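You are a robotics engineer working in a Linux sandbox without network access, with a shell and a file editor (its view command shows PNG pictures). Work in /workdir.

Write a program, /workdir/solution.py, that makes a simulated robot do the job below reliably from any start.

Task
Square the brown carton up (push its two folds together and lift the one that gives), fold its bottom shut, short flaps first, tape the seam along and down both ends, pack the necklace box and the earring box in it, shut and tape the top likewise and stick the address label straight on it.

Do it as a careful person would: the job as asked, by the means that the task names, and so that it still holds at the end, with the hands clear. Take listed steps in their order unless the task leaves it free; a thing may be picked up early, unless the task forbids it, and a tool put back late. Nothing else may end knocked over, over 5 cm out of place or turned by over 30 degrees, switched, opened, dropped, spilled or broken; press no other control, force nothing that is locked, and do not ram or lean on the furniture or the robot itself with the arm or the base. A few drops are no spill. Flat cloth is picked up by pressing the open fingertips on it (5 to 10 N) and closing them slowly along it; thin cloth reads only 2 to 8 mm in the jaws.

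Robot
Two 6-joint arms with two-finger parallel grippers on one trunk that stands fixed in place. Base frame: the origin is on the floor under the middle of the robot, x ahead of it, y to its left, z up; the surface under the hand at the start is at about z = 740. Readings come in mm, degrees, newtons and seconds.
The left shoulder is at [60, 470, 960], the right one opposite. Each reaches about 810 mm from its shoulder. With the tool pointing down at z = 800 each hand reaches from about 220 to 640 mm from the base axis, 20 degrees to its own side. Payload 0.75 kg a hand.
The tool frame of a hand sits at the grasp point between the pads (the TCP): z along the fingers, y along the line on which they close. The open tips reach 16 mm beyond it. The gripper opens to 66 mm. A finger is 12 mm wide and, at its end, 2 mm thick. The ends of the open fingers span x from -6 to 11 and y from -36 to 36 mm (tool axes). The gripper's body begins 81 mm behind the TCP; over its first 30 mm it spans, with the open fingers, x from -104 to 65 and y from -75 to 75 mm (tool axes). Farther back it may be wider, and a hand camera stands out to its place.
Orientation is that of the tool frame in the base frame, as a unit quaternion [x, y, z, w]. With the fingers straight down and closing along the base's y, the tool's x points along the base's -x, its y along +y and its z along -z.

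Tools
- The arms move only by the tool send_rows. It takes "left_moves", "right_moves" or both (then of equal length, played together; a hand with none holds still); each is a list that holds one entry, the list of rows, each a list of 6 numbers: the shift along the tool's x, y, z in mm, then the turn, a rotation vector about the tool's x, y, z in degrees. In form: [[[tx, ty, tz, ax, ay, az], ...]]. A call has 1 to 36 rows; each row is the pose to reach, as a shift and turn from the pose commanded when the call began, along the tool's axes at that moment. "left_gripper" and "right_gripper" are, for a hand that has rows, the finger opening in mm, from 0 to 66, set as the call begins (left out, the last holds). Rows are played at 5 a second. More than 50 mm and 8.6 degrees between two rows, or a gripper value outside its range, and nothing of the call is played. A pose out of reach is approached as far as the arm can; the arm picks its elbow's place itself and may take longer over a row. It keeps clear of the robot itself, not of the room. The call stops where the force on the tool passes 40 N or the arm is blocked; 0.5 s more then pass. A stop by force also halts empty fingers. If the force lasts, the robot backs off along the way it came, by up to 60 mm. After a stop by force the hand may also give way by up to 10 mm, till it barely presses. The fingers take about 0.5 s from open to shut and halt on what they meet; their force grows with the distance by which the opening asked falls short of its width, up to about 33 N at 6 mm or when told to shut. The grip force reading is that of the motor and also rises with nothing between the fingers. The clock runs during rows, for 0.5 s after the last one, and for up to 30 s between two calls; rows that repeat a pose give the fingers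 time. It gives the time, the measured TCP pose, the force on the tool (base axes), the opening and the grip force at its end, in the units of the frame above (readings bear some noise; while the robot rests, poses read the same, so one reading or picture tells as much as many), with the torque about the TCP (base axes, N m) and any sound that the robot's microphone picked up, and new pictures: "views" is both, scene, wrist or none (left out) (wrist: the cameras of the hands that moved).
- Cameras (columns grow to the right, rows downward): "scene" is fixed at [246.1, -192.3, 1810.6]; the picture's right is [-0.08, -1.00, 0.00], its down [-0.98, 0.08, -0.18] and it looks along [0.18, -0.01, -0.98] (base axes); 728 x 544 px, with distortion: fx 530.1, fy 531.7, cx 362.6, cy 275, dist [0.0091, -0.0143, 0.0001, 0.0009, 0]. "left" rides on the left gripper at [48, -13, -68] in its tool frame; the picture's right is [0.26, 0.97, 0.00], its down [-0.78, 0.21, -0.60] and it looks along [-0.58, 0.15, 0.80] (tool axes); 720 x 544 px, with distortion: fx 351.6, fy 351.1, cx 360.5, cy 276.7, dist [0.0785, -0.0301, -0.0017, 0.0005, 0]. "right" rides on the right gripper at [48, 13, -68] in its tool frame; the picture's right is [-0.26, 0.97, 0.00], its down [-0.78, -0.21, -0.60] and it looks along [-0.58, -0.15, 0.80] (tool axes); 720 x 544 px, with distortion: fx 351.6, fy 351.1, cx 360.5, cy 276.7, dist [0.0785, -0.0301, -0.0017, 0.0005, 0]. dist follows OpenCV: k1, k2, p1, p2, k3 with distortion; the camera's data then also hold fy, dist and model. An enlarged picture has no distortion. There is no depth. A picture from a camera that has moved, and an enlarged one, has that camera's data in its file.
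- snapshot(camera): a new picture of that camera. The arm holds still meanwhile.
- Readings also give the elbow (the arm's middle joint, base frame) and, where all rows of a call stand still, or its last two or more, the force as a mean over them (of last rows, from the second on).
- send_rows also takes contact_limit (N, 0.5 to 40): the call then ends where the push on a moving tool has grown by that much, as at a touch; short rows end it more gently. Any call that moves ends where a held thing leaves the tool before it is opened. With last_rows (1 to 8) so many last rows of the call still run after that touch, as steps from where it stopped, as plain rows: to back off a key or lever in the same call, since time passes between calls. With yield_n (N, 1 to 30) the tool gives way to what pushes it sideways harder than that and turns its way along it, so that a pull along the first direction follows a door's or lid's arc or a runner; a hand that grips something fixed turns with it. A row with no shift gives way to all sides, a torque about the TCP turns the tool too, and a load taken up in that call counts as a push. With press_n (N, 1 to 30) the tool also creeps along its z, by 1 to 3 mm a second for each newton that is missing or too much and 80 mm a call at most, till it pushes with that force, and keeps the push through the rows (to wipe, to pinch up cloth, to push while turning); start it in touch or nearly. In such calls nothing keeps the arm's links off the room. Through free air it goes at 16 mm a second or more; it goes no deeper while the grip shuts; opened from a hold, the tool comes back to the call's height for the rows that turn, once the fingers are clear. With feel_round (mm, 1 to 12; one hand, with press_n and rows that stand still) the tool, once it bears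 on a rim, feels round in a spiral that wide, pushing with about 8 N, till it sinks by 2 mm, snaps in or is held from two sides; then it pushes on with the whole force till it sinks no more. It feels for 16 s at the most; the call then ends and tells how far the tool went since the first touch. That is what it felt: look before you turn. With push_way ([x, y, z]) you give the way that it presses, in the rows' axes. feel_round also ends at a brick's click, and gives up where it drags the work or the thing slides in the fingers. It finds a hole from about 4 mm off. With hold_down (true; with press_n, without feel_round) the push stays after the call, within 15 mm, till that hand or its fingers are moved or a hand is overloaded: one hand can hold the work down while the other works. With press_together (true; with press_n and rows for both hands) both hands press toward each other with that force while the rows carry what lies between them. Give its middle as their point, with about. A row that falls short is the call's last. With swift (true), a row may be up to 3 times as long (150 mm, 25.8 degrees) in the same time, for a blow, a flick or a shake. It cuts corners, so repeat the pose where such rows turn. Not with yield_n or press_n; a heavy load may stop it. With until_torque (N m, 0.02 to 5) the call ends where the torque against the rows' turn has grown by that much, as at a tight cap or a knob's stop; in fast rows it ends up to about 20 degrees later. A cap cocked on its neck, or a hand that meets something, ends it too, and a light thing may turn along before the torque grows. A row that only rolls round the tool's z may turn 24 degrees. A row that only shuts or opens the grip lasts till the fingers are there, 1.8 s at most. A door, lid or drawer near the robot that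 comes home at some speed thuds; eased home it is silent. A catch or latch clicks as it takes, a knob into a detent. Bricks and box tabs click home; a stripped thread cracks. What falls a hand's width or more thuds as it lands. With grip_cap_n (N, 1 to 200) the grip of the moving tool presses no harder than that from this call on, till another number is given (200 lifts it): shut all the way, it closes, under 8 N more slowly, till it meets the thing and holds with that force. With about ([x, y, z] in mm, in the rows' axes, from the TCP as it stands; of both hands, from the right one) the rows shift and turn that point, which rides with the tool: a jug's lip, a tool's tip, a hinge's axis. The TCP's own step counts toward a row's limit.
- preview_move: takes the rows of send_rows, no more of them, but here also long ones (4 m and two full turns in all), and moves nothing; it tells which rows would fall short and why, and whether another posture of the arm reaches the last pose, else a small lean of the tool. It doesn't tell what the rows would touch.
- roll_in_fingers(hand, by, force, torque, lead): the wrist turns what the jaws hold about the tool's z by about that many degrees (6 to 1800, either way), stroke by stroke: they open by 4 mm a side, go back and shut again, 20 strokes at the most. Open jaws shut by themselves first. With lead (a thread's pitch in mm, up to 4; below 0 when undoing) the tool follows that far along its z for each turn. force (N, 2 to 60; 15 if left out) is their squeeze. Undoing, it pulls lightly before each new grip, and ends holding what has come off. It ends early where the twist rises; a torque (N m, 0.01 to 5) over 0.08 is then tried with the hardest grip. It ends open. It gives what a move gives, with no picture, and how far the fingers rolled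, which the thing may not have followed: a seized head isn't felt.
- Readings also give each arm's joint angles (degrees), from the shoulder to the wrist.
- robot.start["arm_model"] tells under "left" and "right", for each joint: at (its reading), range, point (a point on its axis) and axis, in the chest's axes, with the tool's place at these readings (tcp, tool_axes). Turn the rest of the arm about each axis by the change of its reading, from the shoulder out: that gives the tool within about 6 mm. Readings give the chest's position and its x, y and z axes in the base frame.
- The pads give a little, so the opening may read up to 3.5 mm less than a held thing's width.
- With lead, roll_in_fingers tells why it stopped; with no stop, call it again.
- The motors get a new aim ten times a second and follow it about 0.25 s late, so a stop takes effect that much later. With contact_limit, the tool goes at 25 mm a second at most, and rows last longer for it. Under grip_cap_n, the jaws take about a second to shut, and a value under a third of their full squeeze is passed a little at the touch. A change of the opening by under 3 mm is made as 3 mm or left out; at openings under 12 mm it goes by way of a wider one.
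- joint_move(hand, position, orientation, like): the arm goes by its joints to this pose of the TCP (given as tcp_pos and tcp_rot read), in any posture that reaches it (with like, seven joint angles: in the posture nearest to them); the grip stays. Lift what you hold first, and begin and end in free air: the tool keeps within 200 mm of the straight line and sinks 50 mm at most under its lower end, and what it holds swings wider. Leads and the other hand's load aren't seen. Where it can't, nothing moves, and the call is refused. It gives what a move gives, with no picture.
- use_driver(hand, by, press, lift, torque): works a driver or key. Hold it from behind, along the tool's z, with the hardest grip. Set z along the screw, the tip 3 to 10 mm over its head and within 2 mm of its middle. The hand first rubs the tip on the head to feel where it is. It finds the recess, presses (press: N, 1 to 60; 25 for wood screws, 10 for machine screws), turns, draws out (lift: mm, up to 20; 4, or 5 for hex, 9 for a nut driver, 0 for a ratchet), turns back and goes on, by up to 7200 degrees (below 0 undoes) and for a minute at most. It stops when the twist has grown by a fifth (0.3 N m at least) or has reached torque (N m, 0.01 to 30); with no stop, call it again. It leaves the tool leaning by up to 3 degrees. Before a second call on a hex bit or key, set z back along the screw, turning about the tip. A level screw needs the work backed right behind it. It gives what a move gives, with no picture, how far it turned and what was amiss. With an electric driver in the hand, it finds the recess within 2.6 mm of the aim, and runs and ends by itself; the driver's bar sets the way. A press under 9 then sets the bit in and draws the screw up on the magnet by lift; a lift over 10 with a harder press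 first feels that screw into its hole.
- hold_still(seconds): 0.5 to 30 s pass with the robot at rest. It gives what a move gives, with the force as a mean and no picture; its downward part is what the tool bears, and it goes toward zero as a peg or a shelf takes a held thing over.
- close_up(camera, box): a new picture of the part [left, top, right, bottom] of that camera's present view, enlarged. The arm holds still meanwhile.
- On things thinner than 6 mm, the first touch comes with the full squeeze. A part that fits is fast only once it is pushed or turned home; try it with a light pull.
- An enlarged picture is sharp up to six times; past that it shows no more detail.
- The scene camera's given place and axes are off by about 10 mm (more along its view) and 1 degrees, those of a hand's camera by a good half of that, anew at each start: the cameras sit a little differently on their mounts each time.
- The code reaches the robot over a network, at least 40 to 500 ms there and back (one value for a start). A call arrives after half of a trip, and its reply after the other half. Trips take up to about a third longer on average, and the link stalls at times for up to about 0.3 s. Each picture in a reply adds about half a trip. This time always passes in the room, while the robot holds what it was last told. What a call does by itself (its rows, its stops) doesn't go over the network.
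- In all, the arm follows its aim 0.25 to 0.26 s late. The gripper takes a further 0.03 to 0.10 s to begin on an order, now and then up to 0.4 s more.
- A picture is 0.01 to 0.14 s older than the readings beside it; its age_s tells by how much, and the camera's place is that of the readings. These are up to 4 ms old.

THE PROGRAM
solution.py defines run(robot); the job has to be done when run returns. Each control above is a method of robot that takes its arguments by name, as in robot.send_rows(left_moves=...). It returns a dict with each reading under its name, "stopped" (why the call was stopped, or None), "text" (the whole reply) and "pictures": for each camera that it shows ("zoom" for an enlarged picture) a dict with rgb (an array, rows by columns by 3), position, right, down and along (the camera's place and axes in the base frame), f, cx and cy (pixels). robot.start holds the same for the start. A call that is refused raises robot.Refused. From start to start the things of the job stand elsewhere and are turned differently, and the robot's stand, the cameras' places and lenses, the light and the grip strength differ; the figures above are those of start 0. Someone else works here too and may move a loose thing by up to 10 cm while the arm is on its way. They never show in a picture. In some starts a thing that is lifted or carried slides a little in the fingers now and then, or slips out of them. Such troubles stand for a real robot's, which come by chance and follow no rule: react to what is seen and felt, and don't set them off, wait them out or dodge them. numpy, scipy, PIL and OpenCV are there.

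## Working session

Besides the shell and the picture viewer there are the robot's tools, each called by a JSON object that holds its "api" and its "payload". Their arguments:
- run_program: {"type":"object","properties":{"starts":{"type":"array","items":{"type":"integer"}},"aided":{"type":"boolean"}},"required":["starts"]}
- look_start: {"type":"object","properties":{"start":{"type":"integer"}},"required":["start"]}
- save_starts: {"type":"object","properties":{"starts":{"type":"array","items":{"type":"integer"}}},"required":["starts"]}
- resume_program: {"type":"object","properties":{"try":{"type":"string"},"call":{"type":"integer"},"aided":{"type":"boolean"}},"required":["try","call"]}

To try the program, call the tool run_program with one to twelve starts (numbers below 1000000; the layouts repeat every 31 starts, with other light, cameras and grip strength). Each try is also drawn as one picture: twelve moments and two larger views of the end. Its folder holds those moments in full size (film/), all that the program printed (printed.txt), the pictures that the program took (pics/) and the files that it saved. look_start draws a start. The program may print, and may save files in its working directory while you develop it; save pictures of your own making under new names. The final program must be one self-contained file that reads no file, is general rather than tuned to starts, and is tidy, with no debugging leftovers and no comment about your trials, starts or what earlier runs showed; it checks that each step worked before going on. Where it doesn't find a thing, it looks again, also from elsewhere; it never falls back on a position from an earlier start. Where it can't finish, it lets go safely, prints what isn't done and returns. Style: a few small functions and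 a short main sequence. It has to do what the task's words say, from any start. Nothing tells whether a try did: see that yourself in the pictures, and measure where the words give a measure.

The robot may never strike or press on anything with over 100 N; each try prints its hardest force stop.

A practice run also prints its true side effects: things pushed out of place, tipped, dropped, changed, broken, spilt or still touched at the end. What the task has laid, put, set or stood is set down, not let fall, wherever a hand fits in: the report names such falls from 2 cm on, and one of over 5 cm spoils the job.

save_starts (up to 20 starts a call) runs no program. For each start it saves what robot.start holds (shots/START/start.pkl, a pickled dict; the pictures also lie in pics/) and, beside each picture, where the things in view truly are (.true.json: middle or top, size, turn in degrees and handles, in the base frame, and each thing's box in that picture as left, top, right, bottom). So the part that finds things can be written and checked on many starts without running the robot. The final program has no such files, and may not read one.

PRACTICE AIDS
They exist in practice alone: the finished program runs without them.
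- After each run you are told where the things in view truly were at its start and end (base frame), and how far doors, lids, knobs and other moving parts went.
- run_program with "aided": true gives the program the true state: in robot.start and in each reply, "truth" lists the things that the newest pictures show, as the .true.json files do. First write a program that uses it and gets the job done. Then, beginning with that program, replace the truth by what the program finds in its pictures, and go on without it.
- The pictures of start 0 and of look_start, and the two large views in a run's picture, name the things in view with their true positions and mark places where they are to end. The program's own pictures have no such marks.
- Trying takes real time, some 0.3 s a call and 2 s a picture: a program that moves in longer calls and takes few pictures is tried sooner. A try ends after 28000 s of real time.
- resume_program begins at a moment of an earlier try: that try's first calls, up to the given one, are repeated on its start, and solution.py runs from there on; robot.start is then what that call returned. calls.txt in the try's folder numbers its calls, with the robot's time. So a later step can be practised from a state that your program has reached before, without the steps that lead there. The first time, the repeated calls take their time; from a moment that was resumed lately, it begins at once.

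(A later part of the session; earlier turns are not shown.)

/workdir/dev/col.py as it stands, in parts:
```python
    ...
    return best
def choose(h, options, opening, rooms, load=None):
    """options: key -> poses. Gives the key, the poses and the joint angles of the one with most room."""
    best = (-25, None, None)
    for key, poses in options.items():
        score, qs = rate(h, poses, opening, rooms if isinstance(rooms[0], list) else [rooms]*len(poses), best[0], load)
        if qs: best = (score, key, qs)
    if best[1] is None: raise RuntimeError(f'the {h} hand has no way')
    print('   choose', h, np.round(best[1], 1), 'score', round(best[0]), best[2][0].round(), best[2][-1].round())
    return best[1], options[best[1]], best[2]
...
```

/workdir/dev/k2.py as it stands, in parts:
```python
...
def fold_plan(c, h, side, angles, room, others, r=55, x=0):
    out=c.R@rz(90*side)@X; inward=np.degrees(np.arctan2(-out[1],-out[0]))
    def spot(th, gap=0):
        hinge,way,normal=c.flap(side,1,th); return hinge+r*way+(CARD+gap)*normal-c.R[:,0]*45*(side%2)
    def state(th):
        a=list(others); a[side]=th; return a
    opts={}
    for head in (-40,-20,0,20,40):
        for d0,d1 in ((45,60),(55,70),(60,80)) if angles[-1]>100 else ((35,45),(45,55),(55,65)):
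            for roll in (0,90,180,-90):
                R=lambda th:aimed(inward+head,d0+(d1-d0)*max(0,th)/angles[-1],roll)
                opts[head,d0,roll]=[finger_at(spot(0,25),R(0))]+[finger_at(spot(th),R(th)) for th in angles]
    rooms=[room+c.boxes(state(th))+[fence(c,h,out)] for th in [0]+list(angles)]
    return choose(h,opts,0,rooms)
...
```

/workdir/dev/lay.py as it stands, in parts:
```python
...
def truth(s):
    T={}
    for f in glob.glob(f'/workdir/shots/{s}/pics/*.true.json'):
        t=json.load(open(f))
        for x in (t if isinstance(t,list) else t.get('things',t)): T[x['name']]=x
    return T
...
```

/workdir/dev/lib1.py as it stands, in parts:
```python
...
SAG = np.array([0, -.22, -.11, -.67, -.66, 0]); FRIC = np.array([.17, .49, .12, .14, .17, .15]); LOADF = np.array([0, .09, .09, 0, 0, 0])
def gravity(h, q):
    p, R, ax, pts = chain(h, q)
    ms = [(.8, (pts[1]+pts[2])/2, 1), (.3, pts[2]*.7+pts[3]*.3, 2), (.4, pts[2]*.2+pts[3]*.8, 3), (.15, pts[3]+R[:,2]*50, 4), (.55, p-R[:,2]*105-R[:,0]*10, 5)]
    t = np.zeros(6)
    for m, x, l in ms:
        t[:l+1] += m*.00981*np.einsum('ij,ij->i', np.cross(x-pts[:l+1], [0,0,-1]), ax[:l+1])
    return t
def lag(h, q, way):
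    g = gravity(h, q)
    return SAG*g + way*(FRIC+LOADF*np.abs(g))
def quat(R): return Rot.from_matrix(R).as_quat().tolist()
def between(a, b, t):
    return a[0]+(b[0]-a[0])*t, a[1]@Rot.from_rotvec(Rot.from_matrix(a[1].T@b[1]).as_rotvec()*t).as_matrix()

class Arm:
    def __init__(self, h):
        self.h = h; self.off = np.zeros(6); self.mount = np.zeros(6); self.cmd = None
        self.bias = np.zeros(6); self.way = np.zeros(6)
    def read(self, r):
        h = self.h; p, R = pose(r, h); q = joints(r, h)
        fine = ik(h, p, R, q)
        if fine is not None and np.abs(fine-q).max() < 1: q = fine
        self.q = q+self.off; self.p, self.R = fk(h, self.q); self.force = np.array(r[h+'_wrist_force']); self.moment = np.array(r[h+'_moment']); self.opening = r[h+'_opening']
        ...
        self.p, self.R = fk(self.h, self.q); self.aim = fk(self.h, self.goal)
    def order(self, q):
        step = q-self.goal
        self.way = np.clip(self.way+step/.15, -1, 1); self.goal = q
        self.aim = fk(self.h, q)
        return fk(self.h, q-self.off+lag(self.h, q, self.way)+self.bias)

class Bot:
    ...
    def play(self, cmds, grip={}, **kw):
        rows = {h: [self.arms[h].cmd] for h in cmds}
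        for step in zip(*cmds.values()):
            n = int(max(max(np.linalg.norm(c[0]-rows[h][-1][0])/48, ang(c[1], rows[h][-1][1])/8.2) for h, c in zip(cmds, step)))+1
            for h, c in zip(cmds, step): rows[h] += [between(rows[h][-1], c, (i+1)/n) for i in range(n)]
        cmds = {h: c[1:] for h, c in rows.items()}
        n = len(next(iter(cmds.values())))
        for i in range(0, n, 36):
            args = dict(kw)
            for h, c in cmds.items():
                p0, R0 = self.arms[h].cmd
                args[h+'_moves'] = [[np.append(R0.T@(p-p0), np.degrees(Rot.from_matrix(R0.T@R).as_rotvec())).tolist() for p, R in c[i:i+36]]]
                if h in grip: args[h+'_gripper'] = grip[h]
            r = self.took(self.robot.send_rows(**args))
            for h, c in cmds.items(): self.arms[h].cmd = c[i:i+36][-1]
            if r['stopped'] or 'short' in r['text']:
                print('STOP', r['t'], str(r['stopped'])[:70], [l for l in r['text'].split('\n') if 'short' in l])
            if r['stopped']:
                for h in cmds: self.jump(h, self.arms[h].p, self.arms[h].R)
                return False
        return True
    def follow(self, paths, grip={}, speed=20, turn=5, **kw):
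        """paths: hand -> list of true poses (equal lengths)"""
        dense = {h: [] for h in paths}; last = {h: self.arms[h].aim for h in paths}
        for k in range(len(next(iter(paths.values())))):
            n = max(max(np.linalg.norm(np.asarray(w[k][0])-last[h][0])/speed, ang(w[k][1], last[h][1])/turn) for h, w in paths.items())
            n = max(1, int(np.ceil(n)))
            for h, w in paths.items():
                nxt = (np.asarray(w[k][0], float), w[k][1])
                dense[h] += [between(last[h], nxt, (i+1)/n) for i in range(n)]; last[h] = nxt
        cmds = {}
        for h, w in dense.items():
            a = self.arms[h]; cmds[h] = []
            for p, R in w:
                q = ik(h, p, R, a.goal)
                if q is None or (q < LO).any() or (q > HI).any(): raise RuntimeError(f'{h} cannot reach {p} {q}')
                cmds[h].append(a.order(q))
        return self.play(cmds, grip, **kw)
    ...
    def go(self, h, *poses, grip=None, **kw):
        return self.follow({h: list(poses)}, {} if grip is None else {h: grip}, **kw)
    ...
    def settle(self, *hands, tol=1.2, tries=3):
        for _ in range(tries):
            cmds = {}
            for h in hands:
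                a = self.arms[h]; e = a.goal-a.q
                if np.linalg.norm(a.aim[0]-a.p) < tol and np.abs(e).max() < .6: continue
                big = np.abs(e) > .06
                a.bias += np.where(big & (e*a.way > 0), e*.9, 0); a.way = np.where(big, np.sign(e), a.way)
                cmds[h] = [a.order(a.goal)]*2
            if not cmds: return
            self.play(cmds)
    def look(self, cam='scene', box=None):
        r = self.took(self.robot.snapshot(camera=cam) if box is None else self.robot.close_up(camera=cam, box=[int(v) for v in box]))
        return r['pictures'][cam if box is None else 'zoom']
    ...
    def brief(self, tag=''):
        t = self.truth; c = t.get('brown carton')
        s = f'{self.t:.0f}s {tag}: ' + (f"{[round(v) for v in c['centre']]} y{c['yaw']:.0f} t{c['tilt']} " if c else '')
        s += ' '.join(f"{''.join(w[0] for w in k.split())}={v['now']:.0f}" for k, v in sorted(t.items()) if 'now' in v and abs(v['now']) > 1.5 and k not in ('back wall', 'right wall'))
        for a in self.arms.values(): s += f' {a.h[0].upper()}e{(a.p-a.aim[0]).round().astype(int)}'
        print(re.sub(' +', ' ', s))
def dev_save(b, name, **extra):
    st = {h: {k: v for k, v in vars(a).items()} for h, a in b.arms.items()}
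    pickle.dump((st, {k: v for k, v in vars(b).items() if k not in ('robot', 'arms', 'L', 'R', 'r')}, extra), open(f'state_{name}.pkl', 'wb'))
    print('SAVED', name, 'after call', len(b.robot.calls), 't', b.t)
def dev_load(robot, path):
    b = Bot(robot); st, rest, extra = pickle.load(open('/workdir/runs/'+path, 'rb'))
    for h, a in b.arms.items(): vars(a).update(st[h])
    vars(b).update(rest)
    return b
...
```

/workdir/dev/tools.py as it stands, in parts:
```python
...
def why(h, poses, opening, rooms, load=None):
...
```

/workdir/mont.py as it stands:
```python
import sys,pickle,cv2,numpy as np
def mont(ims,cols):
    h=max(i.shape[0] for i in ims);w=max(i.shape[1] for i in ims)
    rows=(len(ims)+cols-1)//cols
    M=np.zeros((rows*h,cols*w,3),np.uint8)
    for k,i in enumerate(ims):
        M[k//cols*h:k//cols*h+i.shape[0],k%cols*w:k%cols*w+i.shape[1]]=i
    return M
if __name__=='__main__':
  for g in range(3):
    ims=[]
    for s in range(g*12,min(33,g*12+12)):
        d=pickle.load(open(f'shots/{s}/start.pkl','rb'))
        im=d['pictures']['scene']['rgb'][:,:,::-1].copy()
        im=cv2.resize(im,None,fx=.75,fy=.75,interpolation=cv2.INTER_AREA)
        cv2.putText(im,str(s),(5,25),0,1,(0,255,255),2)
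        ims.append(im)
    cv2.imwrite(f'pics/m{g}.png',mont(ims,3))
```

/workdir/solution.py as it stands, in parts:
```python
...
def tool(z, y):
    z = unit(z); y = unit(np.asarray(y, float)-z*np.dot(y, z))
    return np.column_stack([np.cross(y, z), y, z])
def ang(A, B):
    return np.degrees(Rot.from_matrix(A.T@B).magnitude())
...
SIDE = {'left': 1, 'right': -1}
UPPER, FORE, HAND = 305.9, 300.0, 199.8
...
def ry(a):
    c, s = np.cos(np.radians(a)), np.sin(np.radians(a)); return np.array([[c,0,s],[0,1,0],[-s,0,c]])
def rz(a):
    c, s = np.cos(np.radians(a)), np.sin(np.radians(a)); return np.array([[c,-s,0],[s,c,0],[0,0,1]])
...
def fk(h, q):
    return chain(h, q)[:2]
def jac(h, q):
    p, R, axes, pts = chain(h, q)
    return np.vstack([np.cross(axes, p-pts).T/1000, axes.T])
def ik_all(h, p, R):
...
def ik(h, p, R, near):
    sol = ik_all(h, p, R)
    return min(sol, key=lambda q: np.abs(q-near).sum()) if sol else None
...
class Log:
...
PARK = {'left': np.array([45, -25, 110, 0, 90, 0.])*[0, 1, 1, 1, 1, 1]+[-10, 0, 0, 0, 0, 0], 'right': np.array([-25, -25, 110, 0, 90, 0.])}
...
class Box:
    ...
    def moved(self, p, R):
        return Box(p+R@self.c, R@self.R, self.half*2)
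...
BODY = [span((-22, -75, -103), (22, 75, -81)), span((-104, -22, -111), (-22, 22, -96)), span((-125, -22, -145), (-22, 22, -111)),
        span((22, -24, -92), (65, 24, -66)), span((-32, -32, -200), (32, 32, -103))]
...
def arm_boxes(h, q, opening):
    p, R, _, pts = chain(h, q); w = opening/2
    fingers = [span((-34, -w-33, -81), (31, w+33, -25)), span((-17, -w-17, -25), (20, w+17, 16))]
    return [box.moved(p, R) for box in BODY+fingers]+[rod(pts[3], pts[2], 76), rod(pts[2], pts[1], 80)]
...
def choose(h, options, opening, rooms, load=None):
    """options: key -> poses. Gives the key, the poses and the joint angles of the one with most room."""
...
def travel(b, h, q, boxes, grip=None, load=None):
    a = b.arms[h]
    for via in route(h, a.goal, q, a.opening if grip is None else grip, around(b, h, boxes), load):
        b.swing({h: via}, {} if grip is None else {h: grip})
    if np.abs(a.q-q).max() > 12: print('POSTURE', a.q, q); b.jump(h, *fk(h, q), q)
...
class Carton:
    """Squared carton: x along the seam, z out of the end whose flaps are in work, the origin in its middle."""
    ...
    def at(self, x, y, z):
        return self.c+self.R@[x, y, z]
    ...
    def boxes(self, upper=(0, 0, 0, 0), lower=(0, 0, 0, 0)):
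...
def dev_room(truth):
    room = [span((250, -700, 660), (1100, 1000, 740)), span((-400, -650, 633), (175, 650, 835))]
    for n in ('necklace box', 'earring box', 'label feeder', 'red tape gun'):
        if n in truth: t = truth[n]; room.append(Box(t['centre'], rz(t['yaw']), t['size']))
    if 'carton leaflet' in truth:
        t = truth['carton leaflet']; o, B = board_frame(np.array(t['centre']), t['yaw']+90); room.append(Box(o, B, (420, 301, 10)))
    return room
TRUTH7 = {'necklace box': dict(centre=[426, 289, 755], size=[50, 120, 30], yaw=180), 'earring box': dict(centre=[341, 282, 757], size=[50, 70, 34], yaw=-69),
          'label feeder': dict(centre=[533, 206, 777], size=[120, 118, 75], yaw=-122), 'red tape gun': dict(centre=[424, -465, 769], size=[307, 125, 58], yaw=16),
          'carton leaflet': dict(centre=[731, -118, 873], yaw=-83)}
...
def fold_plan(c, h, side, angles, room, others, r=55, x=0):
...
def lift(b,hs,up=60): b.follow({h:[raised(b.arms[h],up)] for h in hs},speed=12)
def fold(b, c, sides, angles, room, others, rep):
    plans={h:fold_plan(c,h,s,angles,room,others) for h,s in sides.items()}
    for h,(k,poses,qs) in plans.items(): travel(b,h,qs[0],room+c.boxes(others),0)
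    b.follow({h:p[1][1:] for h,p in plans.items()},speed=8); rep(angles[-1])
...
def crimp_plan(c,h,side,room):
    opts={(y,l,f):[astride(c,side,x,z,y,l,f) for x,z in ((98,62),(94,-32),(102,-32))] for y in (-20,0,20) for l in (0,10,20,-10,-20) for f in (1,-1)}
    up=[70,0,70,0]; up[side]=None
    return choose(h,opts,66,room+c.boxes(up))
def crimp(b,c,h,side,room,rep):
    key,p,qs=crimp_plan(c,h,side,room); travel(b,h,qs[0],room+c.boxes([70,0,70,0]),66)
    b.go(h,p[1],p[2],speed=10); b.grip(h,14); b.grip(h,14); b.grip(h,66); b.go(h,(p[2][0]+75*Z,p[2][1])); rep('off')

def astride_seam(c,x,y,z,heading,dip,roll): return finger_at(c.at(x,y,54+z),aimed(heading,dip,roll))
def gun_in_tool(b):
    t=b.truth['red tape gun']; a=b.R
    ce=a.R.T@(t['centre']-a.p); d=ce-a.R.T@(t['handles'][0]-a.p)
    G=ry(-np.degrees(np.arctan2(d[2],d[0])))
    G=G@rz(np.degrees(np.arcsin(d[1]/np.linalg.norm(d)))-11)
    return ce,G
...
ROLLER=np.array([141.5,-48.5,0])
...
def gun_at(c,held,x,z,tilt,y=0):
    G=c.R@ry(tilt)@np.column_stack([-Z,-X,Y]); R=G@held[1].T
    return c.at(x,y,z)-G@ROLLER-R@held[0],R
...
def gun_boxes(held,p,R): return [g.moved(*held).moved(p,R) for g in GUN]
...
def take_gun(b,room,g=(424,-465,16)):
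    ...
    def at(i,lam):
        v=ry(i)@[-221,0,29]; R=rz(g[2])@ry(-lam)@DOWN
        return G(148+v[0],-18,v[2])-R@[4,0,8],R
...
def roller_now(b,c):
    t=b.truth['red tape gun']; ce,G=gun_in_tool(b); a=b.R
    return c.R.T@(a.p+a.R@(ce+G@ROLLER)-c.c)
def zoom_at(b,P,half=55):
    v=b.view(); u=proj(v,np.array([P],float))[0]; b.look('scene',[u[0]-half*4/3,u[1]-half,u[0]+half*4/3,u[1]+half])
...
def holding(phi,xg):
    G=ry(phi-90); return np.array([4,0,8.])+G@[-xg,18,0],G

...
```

View /workdir/pics/a.png

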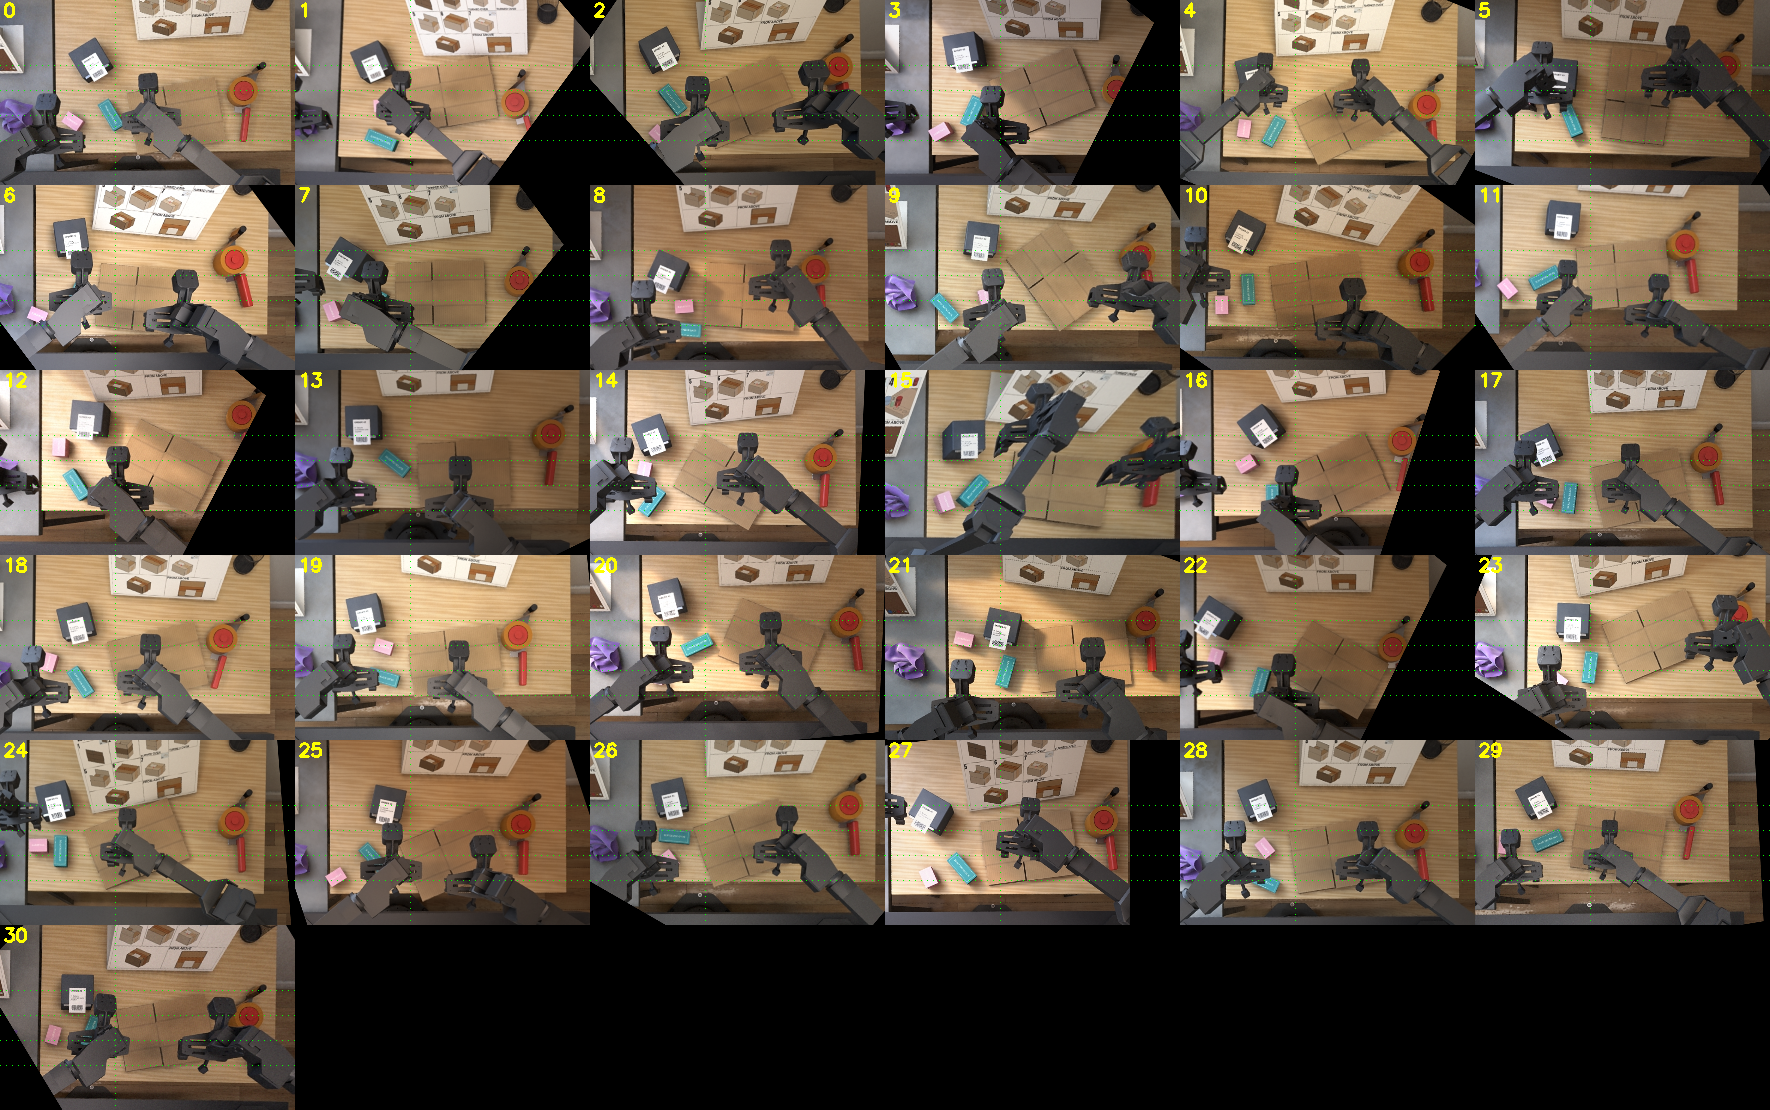

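```bash
cd /workdir
python3 - <<'E'
s=open('dev/lib1.py').read()
s=s.replace("def lag(h, q, way):\n    g = gravity(h, q)\n    return SAG*g + way*(FRIC+LOADF*np.abs(g))",
"""GIVE = np.array([.18, .18, .2, .75, .75, 2.3])
def wrench(force, arm):
    return np.r_[force, np.cross(arm, force)/1000]
def lag(h, q, way, load):
    g = gravity(h, q); extra = jac(h, q).T@load
    return SAG*g - GIVE*extra + way*(FRIC+LOADF*np.abs(g+extra))""")
s=s.replace("self.bias = np.zeros(6); self.way = np.zeros(6)","self.bias = np.zeros(6); self.way = np.zeros(6); self.push = np.zeros(6); self.weight = (0, np.zeros(3))")
s=s.replace("    def order(self, q):","    def order(self, q, push=np.zeros(6)):")
s=s.replace("        self.aim = fk(self.h, q)\n        return fk(self.h, q-self.off+lag(self.h, q, self.way)+self.bias)",
"        self.aim = fk(self.h, q); self.push = push\n        load = push+wrench(-Z*self.weight[0], self.aim[1]@self.weight[1])\n        return fk(self.h, q-self.off+lag(self.h, q, self.way, load)+self.bias)")
s=s.replace("last = {h: self.arms[h].aim for h in paths}","last = {h: (*self.arms[h].aim, self.arms[h].push) for h in paths}\n        paths = {h: [(np.asarray(w[0], float), w[1], w[2] if len(w) > 2 else np.zeros(6)) for w in ws] for h, ws in paths.items()}")
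s=s.replace("ang(w[k][1], last[h][1])/turn) for h","ang(w[k][1], last[h][1])/turn, np.linalg.norm(w[k][2]-last[h][2])/2) for h")
s=s.replace("nxt = (np.asarray(w[k][0], float), w[k][1])\n                dense[h] += [between(last[h], nxt, (i+1)/n) for i in range(n)]","nxt = w[k]\n                dense[h] += [(*between(last[h], nxt, t), last[h][2]+(nxt[2]-last[h][2])*t) for t in np.arange(1, n+1)/n]")
s=s.replace("for p, R in w:\n                q = ik(h, p, R, a.goal)","for p, R, push in w:\n                q = ik(h, p, R, a.goal)").replace("cmds[h].append(a.order(q))","cmds[h].append(a.order(q, push))")
s=s.replace("cmds[h] = [a.order(a.goal)]*2","cmds[h] = [a.order(a.goal, a.push)]*2")
s=s.replace("            for h, c in cmds.items(): self.arms[h].cmd = c[i:i+36][-1]\n","            for h, c in cmds.items(): self.arms[h].cmd = c[i:i+36][-1]\n            DEVLOG.append({h: {k: np.copy(v) for k, v in vars(a).items() if k in ('q', 'goal', 'way', 'push', 'force', 'moment', 'opening', 'bias')} for h, a in self.arms.items()})\n")
s+="DEVLOG = []\n"
open('dev/lib1.py','w').write(s)
E
cat > dev/k3.py <<'E'
def standing(b, high=125.5, up=1):
    b.look(); t=b.truth['brown carton']; R=rz(t['yaw'])
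    w=[b.truth[k]['now'] if k!='back wall' else 180-b.truth[k]['now'] for k in ('left wall','right wall','back wall') if k in b.truth]
    return Carton(np.r_[np.array(t['centre'][:2])+(rz(t['yaw']+(w[0] if w else 90))@X)[:2]*76.75, 740+high], R)
def heading(v): return np.degrees(np.arctan2(v[1],v[0]))
GUN_WEIGHT, GUN_MIDDLE = 4.5, np.array([10,0,0.])
def roll_at(c,held,x,z,tilt,y=0,force=(0,0)):
    """Tool pose and load with the roller's axle at x, z of the carton, pushed back by force (along x, along z)."""
    G=c.R@ry(tilt)@np.column_stack([-Z,-X,Y]); F=c.R@[force[0],0,force[1]]
    grip=held[1].T@([4,0,8]-held[0]); lever=G@(ROLLER-grip)
    pry=(np.cross(lever,F)+np.cross(G@(GUN_MIDDLE-grip),-Z*GUN_WEIGHT))@G[:,2]/1000
    R=G@rz(-4.5*np.tanh(pry/.9)-.3*pry)@held[1].T
    return c.at(x,y,z)-lever-R@[4,0,8],R,wrench(F,lever+R@[4,0,8])
def gun_room(c,held,stations):
    extra=[]
    for s in stations:
        p,R=gun_at(c,held,*s); extra+=gun_boxes(held,p,R)+arm_boxes('right',min(ik_all('right',p,R),key=lambda q:abs(q[3])),22)
    return extra
def hold_plan(c,room,xs,heads,sweep):
    yaw=heading(c.R[:,0])
    opts={(x,hd,dip,roll):[astride_seam(c,x,y,z,yaw+hd,dip,roll) for y,z in sweep] for x in xs for hd in heads for dip in (45,52,60) for roll in (0,180)}
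    return choose('left',opts,66,room+c.boxes([90,90,90,90]))
def bear(b,force):
    a=b.L; b.go('left',(*a.aim,wrench(Z*force,a.aim[1]@[4,0,16])),speed=4)
SWEEP_IN=((16,75),(16,45),(8,20),(0,0))
NOMINAL=holding(37,-73)
def first_hold(c,room): return hold_plan(c,room+gun_room(c,NOMINAL,((-122,0,0),(-108,70,5),(-60,66,0))),(20,35,50),(-25,-35,-45,-55),SWEEP_IN)
def last_hold(c,room): return hold_plan(c,room+gun_room(c,NOMINAL,((100,66,25),)),(-60,-45),(0,-15,15),((0,45),(0,0)))
def flaps(b): return ' '.join(f"{''.join(w[0] for w in k.split())}={v['now']:.0f}" for k, v in sorted(b.truth.items()) if 'now' in v and abs(v['now']) > 1.5 and k not in ('back wall', 'right wall'))
def gun_rep(b,c,t):
    n=standing(b,c.c[2]-740); t_=b.truth['red tape gun']; d=c.R.T@np.subtract(t_['handles'][0],t_['centre']); ce,G=gun_in_tool(b)
    print(t,'roller',roller_now(b,c).round(),'tilt',round(np.degrees(np.arctan2(d[0],d[2]))-11),'phi',round(np.degrees(np.arctan2(G[0,0],G[2,0]))),'dq',b.R.q-b.R.goal,'o',b.R.opening,'box',(c.R.T@(n.c-c.c))[:2].round(),round(heading(n.R[:,0])),'M',round((c.R.T@b.R.moment)[1],1),'Le',(c.R.T@(b.L.p-b.L.aim[0])).round())
E
cat > dev/e35.py <<'E'
def gripnear(c,depth,lift=0,x=0,slant=-10): return c.at(x,-76.75,125.5-depth+lift), c.R@ry(slant)@tool(-Z,Y)
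def carry(b,c0,to,yaw,room):
    y0=heading(c0.R[:,0]); turn=[Carton(c0.c+np.r_[to-c0.c[:2],0]*k,rz(y0+(yaw-y0)*k)) for k in (0,.33,.66,1)]
    opts={(s,f):[(p,R@rz(f)) for p,R in [gripnear(c0,-25,0,0,s),gripnear(c0,10,0,0,s)]+[gripnear(c,10,25,0,s) for c in turn]+[gripnear(turn[-1],10,0,0,s),gripnear(turn[-1],-30,0,0,s)]] for s in (-20,-10,0,10) for f in (0,180)}
    k,p,q=choose('right',opts,30,room); travel(b,'right',q[0],room+c0.boxes(),30)
    b.go('right',p[1],speed=8); b.settle('right'); b.grip('right',0); b.go('right',*p[2:-1],speed=10); b.settle('right'); b.grip('right',30); b.go('right',p[-1])
def run(robot):
    robot=Log(robot); b=dev_load(robot,'047_start7/state_stand.pkl'); room=dev_room(TRUTH7)
    def rep(t): b.look(); b.brief(t)
    carry(b,standing(b),np.array([430,-45]),-50,room); c=standing(b); print(c.c,heading(c.R[:,0]))
    fold(b,c,{'left':2,'right':0},[0,15,30,45,60,75,90,105,122],room,[0,0,0,0],rep); lift(b,SIDE,80)
    travel(b,'left',PARK['left'],room+c.boxes([55,0,55,0])); rep('short')
    for side in (0,2): crimp(b,standing(b),'right',side,room,rep)
    c=standing(b)
    fold(b,c,{'right':3,'left':1},[0,15,30,45,60,75,92],room,[90,0,90,0],rep); lift(b,['left'],80)
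    c=standing(b); k,p,q=first_hold(c,room)
    travel(b,'left',q[0],room+c.boxes([90,45,90,90]),66); b.go('left',*p[1:],speed=8); bear(b,18); rep('hold')
    lift(b,['right'],80); c=standing(b); print(c.c,heading(c.R[:,0]))
    take_gun(b,room+c.boxes([90]*4)); gun_rep(b,c,'gun'); dev_save(b,'gun')
E
./mk k1 k2 k3 e35; cat > /tmp/t.py <<'E'
exec(open('/workdir/solution.py').read()); exec(open('/workdir/dev/tools.py').read())
room=dev_room(TRUTH7)
for cen,yaw in (((430,-45),-50),((470,-45),-52)):
  c=Carton((*cen,865.5),rz(yaw)); print(cen)
  for f in (lambda:fold_plan(c,'left',2,[0,30,60,90,122],room,[0]*4),lambda:fold_plan(c,'right',0,[0,30,60,90,122],room,[0]*4),lambda:crimp_plan(c,'right',0,room),lambda:crimp_plan(c,'right',2,room),lambda:crimp_plan(c,'left',2,room),lambda:fold_plan(c,'left',1,[0,30,60,92],room,[90,0,90,0]),lambda:fold_plan(c,'right',3,[0,30,60,92],room,[90,0,90,0]),lambda:first_hold(c,room),lambda:last_hold(c,room)):
    try: f()
    except Exception as e: print('   FAIL',e)
  why('right',[roll_at(c,NOMINAL,*a)[:2] for a in ((-120.5,2,3,0,(-8,0)),(-120.5,47,3,0,(-8,0)),(-115,76,8),(0,66,10),(100,66,25),(125,66,45),(120.5,47,50,0,(8,0)),(120.5,2,50,0,(8,0)))],22,room)
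E
python3 /tmp/t.py
```

```text
(430, -45)
   choose left [  0  55 -90] score -1 [ 57.   7. 103.  -7.  35. 101.] [55. 34. 73. -2. 53. 96.]
   choose right [-20  45 180] score -3 [19. 41. 56. 45. 86. 85.] [32. 39. 67. 31. 70. 92.]
   choose right [20 10 -1] score 13 [39. 43. 38.  0. 89. -1.] [38. 43. 56.  0. 71. -2.]
   choose right [-20  20   1] score -1 [60. 41. 43. -7. 77. 21.] [61. 42. 59. -8. 61. 23.]
   choose left [20 10 -1] score 12 [ 54.  40.  44.  10.  96. -85.] [ 54.  40.  62.  10.  78. -88.]
   choose left [ 20  35 180] score 12 [27. 52. 40. 55. 92. 87.] [38. 45. 57. 46. 76. 87.]
   choose right [  0  45 180] score 13 [  64.    0.  118.  -41.   26. -124.] [  58.   20.   95.  -19.   32. -149.]
   choose left [ 50 -35  45   0] score -10 [ 44.  49.  34.  31.  63. -46.] [ 46.  48.  49.  35.  50. -54.]
   choose left [-45   0  52   0] score 17 [56. 23. 82. -6. 37.  9.] [56. 25. 87. -7. 30. 11.]
   [ 339.   61. 1092.] [ 68.  29.  49. -19.  69.  29.] gap 160.0 box 1 of 7
   [ 339.   61. 1137.] [ 68.  35.  31. -18.  82.  25.] gap 154.0 box 1 of 7
   [ 355.   41. 1167.] [62. 30. 33. -7. 79. 24.] gap 160.0 box 1 of 7
   [ 434.  -53. 1157.] [46. 18. 55.  5. 69. 10.] gap 172.0 box 1 of 7
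   [ 536. -174. 1147.] [ 21.  22.  53.  33.  75. -10.] gap 168.0 box 1 of 7
   [ 597. -246. 1111.] [  6.  37.  42.  55.  86. -14.] gap 151.0 box 1 of 7
   [ 604. -255. 1079.] [  4.  40.  47.  62.  86. -17.] gap 147.0 box 1 of 7
   [ 604. -255. 1034.] [  4.  40.  55.  63.  82. -24.] gap 147.0 box 1 of 7
(470, -45)
   choose left [ 0 55 90] score 0 [ 52.  11.  98.   0.  36. -90.] [ 52.  39.  64.   0.  57. -90.]
   choose right [-20  45 180] score -3 [18. 50. 39. 45. 91. 91.] [30. 46. 54. 30. 75. 95.]
   choose right [20 20 -1] score 0 [36. 39. 46.  1. 75. -2.] [36. 41. 61.  1. 58. -2.]
   choose right [ 0 20  1] score -2 [57. 43. 39. -7. 79. 20.] [58. 44. 56. -8. 62. 22.]
   choose left [-20  10   1] score 3 [ 53.  53.  18. -11. 108.  87.] [ 53.  46.  50. -10.  84.  92.]
   choose left [ 40  35 180] score 11 [26. 46. 50. 55. 75. 93.] [36. 42. 63. 47. 62. 96.]
   choose right [  0  45 180] score 13 [  59.    4.  112.  -37.   25. -130.] [  54.   25.   88.  -16.   34. -153.]
   FAIL min() iterable argument is empty
   choose left [-45   0  52   0] score 17 [51. 27. 75.  1. 40. -1.] [51. 30. 80.  1. 33. -1.]
   [ 383.   64. 1092.] [ 64.  37.  35. -17.  74.  25.] gap 151.0 box 1 of 7
  out of reach [ 382.5   64.3 1137.1]
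  out of reach [ 398.5   43.9 1166.9]
   [ 474.  -53. 1157.] [43. 26. 42.  5. 74.  9.] gap 164.0 box 1 of 7
   [ 571. -178. 1147.] [20. 31. 38. 32. 80. -7.] gap 158.0 box 1 of 7
  out of reach [ 629.7 -252.1 1110.8]
   [ 636. -261. 1079.] [ 3. 51. 26. 62. 89. -8.] gap 130.0 box 1 of 7
   [ 636. -261. 1034.] [  3.  48.  40.  62.  84. -18.] gap 132.0 box 6 of 7
```

{"api": "resume_program", "payload": {"try": "047_start7", "call": 109, "aided": true}}

```text
start 7: the program crashed; ended at 360 s after 48 calls; force stops 0; side effects: carton front bottom is still touched; picture: runs/066_start7/film.png
truly, at the start (base frame, mm): brown carton middle [415.0, -60.0, 742.0], turned -89.0 degrees; necklace box middle [366.0, 119.0, 755.0], turned -120.0 degrees; brown carton inside top [371.0, -61.0, 818.0], turned -89.0 degrees; earring box middle [341.0, 282.0, 757.0], turned -69.0 degrees; address label middle [501.0, 226.0, 815.0], turned -122.0 degrees; label feeder middle [533.0, 206.0, 777.0], turned -122.0 degrees; brown carton left bottom flap middle [330.0, -32.0, 748.0], turned to 0.0 degrees (shut 90.0, open 0.0); brown carton front bottom flap middle [327.0, -62.0, 742.0], turned to 0.0 degrees (shut 90.0, open 0.0); brown carton left wall middle [415.0, -30.0, 748.0], turned to 2.0 degrees (shut 90.0, open 0.0); brown carton back bottom flap middle [330.0, -212.0, 751.0], turned to 0.0 degrees (shut 90.0, open 0.0); brown carton back wall middle [419.0, -210.0, 751.0], turned to 178.0 degrees (shut 90.0, open 0.0); brown carton left top flap middle [500.0, -28.0, 748.0], turned to 0.0 degrees (shut 90.0, open 0.0); brown carton front top flap middle [504.0, -58.0, 742.0], turned to 0.0 degrees (shut 90.0, open 0.0); brown carton back top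 flap middle [508.0, -208.0, 751.0], turned to 0.0 degrees (shut 90.0, open 0.0); duster middle [336.0, 502.0, 760.0], its own corners [[322.0, 521.0, 741.0], [285.0, 430.0, 746.0], [390.0, 440.0, 741.0], [392.0, 612.0, 741.0]], 18% lying open
truly, at the end (base frame, mm): brown carton middle [374.0, -81.0, 866.0], turned -51.0 degrees; necklace box middle [426.0, 289.0, 755.0], turned 180.0 degrees; brown carton inside top [433.0, -32.0, 911.0], turned -51.0 degrees; earring box middle [341.0, 282.0, 757.0], turned -69.0 degrees; address label middle [501.0, 226.0, 815.0], turned -122.0 degrees; brown carton front bottom flap middle [403.0, -57.0, 917.0], turned to 90.0 degrees (shut 90.0, open 0.0); brown carton left bottom flap middle [391.0, 18.0, 913.0], turned to 89.7 degrees (shut 90.0, open 0.0); brown carton back bottom flap middle [477.0, -5.0, 945.0], turned to 42.0 degrees (shut 90.0, open 0.0); brown carton left wall middle [368.0, 48.0, 866.0], turned to 87.4 degrees (shut 90.0, open 0.0); brown carton right bottom flap middle [480.0, -87.0, 913.0], turned to 90.8 degrees (shut 90.0, open 0.0); brown carton back wall middle [497.0, 11.0, 866.0], turned to 92.6 degrees (shut 90.0, open 0.0); brown carton front top flap middle [373.0, -81.0, 778.0], turned to -0.2 degrees (shut 90.0, open 0.0); brown carton left top flap middle [368.0, 47.0, 782.0], turned to 1.2 degrees (shut 90.0, open 0.0); brown carton right wall middle [503.0, -118.0, 866.0], turned to 87.4 degrees (shut 90.0, open 0.0); brown carton back top flap middle [495.0, 10.0, 778.0], turned to 3.5 degrees (shut 90.0, open 0.0); brown carton right top flap middle [503.0, -118.0, 782.0], turned to 0.0 degrees (shut 90.0, open 0.0)
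truly, parts that move: brown carton left bottom flap turns from 90 (shut) to 0 (open) degrees: 0 at the start, 0 to 158.2 on the way, 89.7 at the end; brown carton front bottom flap turns from 90 (shut) to 0 (open) degrees: 0 at the start, 0 to 90 on the way, 90 at the end; brown carton left wall turns from 90 (shut) to 0 (open) degrees: 2 at the start, 2 to 135 on the way, 87.4 at the end; brown carton back bottom flap turns from 90 (shut) to 0 (open) degrees: 0 at the start, -1.7 to 83.4 on the way, 42 at the end; brown carton back wall turns from 90 (shut) to 0 (open) degrees: 178 at the start, 45 to 178 on the way, 92.6 at the end; brown carton left top flap turns from 90 (shut) to 0 (open) degrees: 0 at the start, 0 to 1.8 on the way, 1.2 at the end; brown carton front top flap turns from 90 (shut) to 0 (open) degrees: 0 at the start, -0.2 to 1 on the way, -0.2 at the end; brown carton back top flap turns from 90 (shut) to 0 (open) degrees: 0 at the start, 0 to 3.5 on the way, 3.5 at the end
   choose right [-10   0] score 27 [ 55.  24.  66.  -6.  98. 143.] [ 54.  29.  57. -10.  97. 103.]
[435.1 -45.2 865.5] -50.0
   choose left [  0  55 -90] score -1 [ 56.   8. 103.  -6.  35. 100.] [55. 35. 72. -2. 54. 95.]
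   choose right [-40  60  90] score -3 [25. 33. 62. 28. 74. 19.] [40. 41. 58.  8. 75. 38.]
299s 122: [376, -93, 866] y-50 t90 lbf=113 lw=88 rbf=116 Le[ 0 -4 6] Re[2 0 6]
308s short: [375, -91, 866] y-51 t90 lbf=59 lw=89 rbf=60 Le[ 2 -3 0] Re[0 2 1]
   choose right [20 10 -1] score 13 [39. 44. 36.  0. 90. -0.] [38. 43. 55.  0. 72. -1.]
321s off: [377, -99, 866] y-51 t90 lbf=59 lw=89 rbf=91 Le[ 0 -3 0] Re[2 0 0]
   choose right [-20  20   1] score -1 [59. 41. 44. -7. 77. 21.] [59. 42. 59. -8. 60. 23.]
335s off: [372, -90, 866] y-49 t90 lbf=88 lw=88 rbf=91 Le[ 0 -3 0] Re[-2 1 -2]
   choose right [  0  45 180] score 12 [  63.    0.  117.  -40.   25. -127.] [  58.   21.   95.  -18.   32. -151.]
   choose left [ 20  35 -90] score 13 [27. 51. 41. 55. 91. -3.] [37. 45. 57. 46. 76. -2.]
357s 92: [373, -81, 866] y-51 t90 bbf=83 btf=3 fbf=90 lbf=90 lw=87 rbf=91 Le[6 1 8] Re[-2 2 6]
Traceback (most recent call last):
  File "solution.py", line 687, in run
    c=standing(b); k,p,q=first_hold(c,room)
                         ~~~~~~~~~~^^^^^^^^
  File "solution.py", line 666, in first_hold
    def first_hold(c,room): return hold_plan(c,room+gun_room(c,NOMINAL,((-122,0,0),(-108,70,5),(-60,66,0))),(20,35,50),(-25,-35,-45,-55),SWEEP_IN)
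                                                    ~~~~~~~~^^^^^^^^^^^^^^^^^^^^^^^^^^^^^^^^^^^^^^^^^^^^^^^
  File "solution.py", line 656, in gun_room
    p,R=gun_at(c,held,*s); extra+=gun_boxes(held,p,R)+arm_boxes('right',min(ik_all('right',p,R),key=lambda q:abs(q[3])),22)
                                                                        ~~~^^^^^^^^^^^^^^^^^^^^^^^^^^^^^^^^^^^^^^^^^^^^
ValueError: min() iterable argument is empty
```

```bash
cd /workdir; python3 - <<'E'
s=open('dev/k3.py').read()
s=s.replace("""        p,R=gun_at(c,held,*s); extra+=gun_boxes(held,p,R)+arm_boxes('right',min(ik_all('right',p,R),key=lambda q:abs(q[3])),22)""",
"""        p,R=gun_at(c,held,*s); extra+=gun_boxes(held,p,R)+[box.moved(p,R) for box in BODY]""")
s=s.replace("((-122,0,0),(-108,70,5),(-60,66,0))),(20,35,50),(-25,-35,-45,-55),SWEEP_IN)","((-122,0,5),(-108,70,8),(-95,66,8))),(-10,5,20,35),(-30,-40,-50,-60),SWEEP_IN)")
s=s.replace("for dip in (45,52,60) for roll in (0,180)}","for dip in (38,45,52,60) for roll in (0,180)}")
open('dev/k3.py','w').write(s)
s=open('dev/k2.py').read()
s=s.replace("-c.R[:,0]*45*(side%2)","-c.R[:,0]*(45 if side==3 else 70)*(side%2)").replace("for head in (-40,-20,0,20,40):","for head in (-40,-20,0,20,40,55):")
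open('dev/k2.py','w').write(s)
E
./mk k1 k2 k3 e35; cat > /tmp/t.py <<'E'
exec(open('/workdir/solution.py').read()); exec(open('/workdir/dev/tools.py').read())
import io,contextlib
room=dev_room({})
def margin(c):
    out=[]
    for a in ((-120.5,47,6,0,(-8,0)),(-115,74,10),(120.5,47,48,0,(8,0))):
        p,R=roll_at(c,NOMINAL,*a)[:2]; out.append(606-np.linalg.norm(p-R[:,2]*HAND-[60,-470,960]))
    return min(out)
def score(f):
    s=io.StringIO()
    try:
        with contextlib.redirect_stdout(s): f()
        return s.getvalue().split('score')[0].split('[')[1].strip(' ]')+'='+s.getvalue().split('score')[1].split()[0]
    except RuntimeError: return 'FAIL'
for cx in (400,435,470):
  for cy in (-50,-80,-110):
    m,yaw=max((margin(Carton((cx,cy,865.5),rz(y))),y) for y in range(-70,-30,2)); c=Carton((cx,cy,865.5),rz(yaw))
    print(cx,cy,yaw,'gun',round(m),'| short',score(lambda:fold_plan(c,'left',2,[0,60,122],room,[0]*4)),'| long',score(lambda:fold_plan(c,'left',1,[0,45,92],room,[90,0,90,0])),'| hold',score(lambda:first_hold(c,room)),'| crimp',score(lambda:crimp_plan(c,'right',2,room)))
E
python3 /tmp/t.py
```

```text
400 -50 -48 gun 34 | short 0  55 -90=-1 | long 0  45 180=14 | hold 35 -60  38 180=5 | crimp -20  10   1=12
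400 -80 -50 gun 52 | short 0  55 -90=-1 | long 20  35 -90=14 | hold 20 -60  38 180=-4 | crimp -20  10   1=13
400 -110 -52 gun 69 | short 0  55 -90=-1 | long 20  35 -90=13 | hold 35 -30  45 180=-12 | crimp -20  10   1=13
435 -50 -50 gun 18 | short 0  55 -90=-1 | long 20  35 -90=13 | hold 35 -40  45 180=-7 | crimp -20  20   1=-1
435 -80 -52 gun 36 | short 0  55 -90=-1 | long 40  35 180=11 | hold 35 -30  45 180=-12 | crimp -20  10   1=12
435 -110 -54 gun 52 | short 0  55 -90=-1 | long 40  35 180=11 | hold 35 -30  38 180=-21 | crimp -20  10   1=13
470 -50 -52 gun 1 | short 0 55 90=0 | long 40  35 180=11 | hold 35 -30  38   0=-13 | crimp 0 20  1=-2
470 -80 -54 gun 18 | short 0 55 90=-1 | long 40  35 180=11 | hold FAIL | crimp -20  20   1=-1
470 -110 -56 gun 32 | short 0 45 90=-1 | long 40  35 180=7 | hold FAIL | crimp -20  10   1=11
```

```bash
cd /workdir; python3 - <<'E'
s=open('dev/k3.py').read()
i=s.index("def first_hold"); j=s.index("def flaps(b)")
s=s[:i]+'''def first_hold(c,room): return hold_plan(c,room+gun_room(c,NOMINAL,((15,66,25),(15,110,25))),(-70,),(0,-15,-30),SWEEP_IN)
def last_hold(c,room):
    yaw=heading(c.R[:,0]); room=room+gun_room(c,NOMINAL,((-140,0,0),(-122,0,8),(-122,50,8)))+c.boxes([90]*4)
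    for y in (25,35,45,55):
        opts={(x,y,hd,dip,roll):[astride_seam(c,x,y,z,yaw+hd,dip,roll) for z in (30,0)] for x in (-50,-25,0) for hd in (-35,-50,-65) for dip in (35,45,55) for roll in (0,90,180,-90)}
        try: return choose('left',opts,0,room,bar=8)
        except RuntimeError: pass
    return choose('left',opts,0,room)
'''+s[j:]
open('dev/k3.py','w').write(s)
s=open('dev/col.py').read()
s=s.replace("def choose(h, options, opening, rooms, load=None):","def choose(h, options, opening, rooms, load=None, bar=-25):").replace("best = (-25, None, None)","best = (bar, None, None)")
open('dev/col.py','w').write(s)
E
./mk k1 k2 k3 e35; sed -i "s/'| short'.*/'| hold1',score(lambda:first_hold(c,room)),'| hold2',score(lambda:last_hold(c,room)))/" /tmp/t.py; time python3 /tmp/t.py
```

```text
400 -50 -48 gun 34 | hold1 -70 -30  38   0=11 | hold2 0  25 -65  55 180=16
400 -80 -50 gun 52 | hold1 -70 -30  38   0=12 | hold2 0  25 -50  55 -90=16
400 -110 -52 gun 69 | hold1 -70 -30  38   0=13 | hold2 -50  25 -65  45 180=14
435 -50 -50 gun 18 | hold1 -70 -30  38   0=13 | hold2 0  25 -50  55 -90=16
435 -80 -52 gun 36 | hold1 -70 -30  38   0=13 | hold2 -50  25 -65  45 180=14
435 -110 -54 gun 52 | hold1 -70 -30  38   0=13 | hold2 -50  25 -65  35   0=9
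470 -50 -52 gun 1 | hold1 -70 -30  38   0=13 | hold2 -50  25 -65  45 180=12
470 -80 -54 gun 18 | hold1 -70 -15  45 180=13 | hold2 -50  35 -50  35 180=9
470 -110 -56 gun 32 | hold1 -70 -15  45 180=13 | hold2 -50  45 -50  35   0=9
real	0m8.174s
user	0m8.299s
sys	0m0.080s
```

```bash
cd /workdir
cat >> dev/k3.py <<'E'
def first_strip(b,c,held,rep):
    G=lambda *a,**k:roll_at(c,held,*a,**k)
    b.go('right',G(130,110,0,-230),G(50,100,20,-90),G(15,85,25),speed=20,turn=3); b.settle('right'); rep('over')
    b.go('right',G(15,66,25),G(15,66,25,force=(0,10)),speed=5); rep('down')
    b.go('right',G(102,66,28,force=(0,10)),speed=5); rep('end')
    b.go('right',G(104,68,30),G(122,66,42),G(126,46,50),speed=6,turn=3); rep('round')
    b.go('right',G(120.5,46,50),G(120.5,46,50,force=(9,0)),speed=5); rep('wall')
    b.go('right',G(120.5,2,50,force=(9,0)),speed=4); rep('low')
    b.go('right',G(122,2,50),G(150,10,48),G(160,90,30),G(140,100,15,-120),speed=10,turn=3); rep('cut')
def second_strip(b,c,held,rep):
    G=lambda *a,**k:roll_at(c,held,*a,**k)
    b.go('right',G(-30,90,0,-140),G(-140,70,0,-60),G(-140,5,0),speed=20,turn=3); b.settle('right'); rep('pre')
    yield
    b.go('right',G(-121,4,4),G(-120.5,4,6,force=(-8.5,0)),speed=5); rep('wall')
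    b.go('right',G(-120.5,46,6,force=(-8.5,0)),speed=4); rep('high')
    b.go('right',G(-122,46,6),speed=4); yield
    b.go('right',G(-124,70,8),G(-102,72,10),G(-102,66,10),G(-102,66,10,force=(0,10)),speed=6); rep('top')
    b.go('right',G(30,66,15,force=(0,10)),speed=5); rep('mid')
    b.go('right',G(30,68,15),G(60,110,15),G(130,110,0,-230),speed=12,turn=3); rep('cut')
def gripnear(c,depth,lift=0,x=0,slant=-10): return c.at(x,-76.75,125.5-depth+lift), c.R@ry(slant)@tool(-Z,Y)
def carry(b,c0,to,yaw,room):
    y0=heading(c0.R[:,0]); turn=[Carton(c0.c+np.r_[to-c0.c[:2],0]*k,rz(y0+(yaw-y0)*k)) for k in (0,.33,.66,1)]
    opts={(s,f):[(p,R@rz(f)) for p,R in [gripnear(c0,-25,0,0,s),gripnear(c0,10,0,0,s)]+[gripnear(c,10,25,0,s) for c in turn]+[gripnear(turn[-1],10,0,0,s),gripnear(turn[-1],-30,0,0,s)]] for s in (-20,-10,0,10) for f in (0,180)}
    k,p,q=choose('right',opts,30,room); travel(b,'right',q[0],room+c0.boxes(),30)
    b.go('right',p[1],speed=8); b.settle('right'); b.grip('right',0); b.go('right',*p[2:-1],speed=10); b.settle('right'); b.grip('right',30); b.go('right',p[-1])
E
cat > dev/e35.py <<'E'
def run(robot):
    robot=Log(robot); b=dev_load(robot,'047_start7/state_stand.pkl'); room=dev_room(TRUTH7)
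    def rep(t): pass
    carry(b,standing(b),np.array([425,-95]),-52,room); c=standing(b)
    fold(b,c,{'left':2,'right':0},[0,15,30,45,60,75,90,105,122],room,[0,0,0,0],rep); lift(b,SIDE,80)
    travel(b,'left',PARK['left'],room+c.boxes([55,0,55,0]))
    for side in (0,2): crimp(b,standing(b),'right',side,room,rep)
    c=standing(b); dev_save(b,'crimped')
    fold(b,c,{'right':3,'left':1},[0,15,30,45,60,75,92],room,[90,0,90,0],rep); lift(b,['left'],80)
    c=standing(b); k,p,q=first_hold(c,room)
    travel(b,'left',q[0],room+c.boxes([90,45,90,90]),66); b.go('left',*p[1:],speed=8); bear(b,18)
    lift(b,['right'],80); c=standing(b); print(c.c,heading(c.R[:,0]),flaps(b))
    take_gun(b,room+c.boxes([90]*4)); b.R.weight=(GUN_WEIGHT,NOMINAL[0]+NOMINAL[1]@GUN_MIDDLE)
    b.look(); held=gun_in_tool(b); dev_save(b,'gun',held=held)
    first_strip(b,c,held,lambda t:gun_rep(b,c,t)); zoom_at(b,c.at(0,0,50),80); dev_save(b,'strip1',held=held)
    pickle.dump(DEVLOG,open('devlog.pkl','wb'))
E
./mk k1 k2 k3 e35; cat > /tmp/t.py <<'E'
exec(open('/workdir/solution.py').read()); exec(open('/workdir/dev/tools.py').read())
class Fake:
    def go(s,h,*p,**k): why(h,[x[:2] for x in p],22,room)
    def settle(s,*a): pass
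c=Carton((428,-85,865.5),rz(-52)); room=dev_room({k:v for k,v in TRUTH7.items() if 'gun' not in k})
first_strip(Fake(),c,NOMINAL,lambda t:0); list(second_strip(Fake(),c,NOMINAL,lambda t:0))
E
python3 /tmp/t.py | awk '{print}' | cut -c1-75 | grep -v "gap [1-9][0-9][0-9]"
```

```text
(no output)
```

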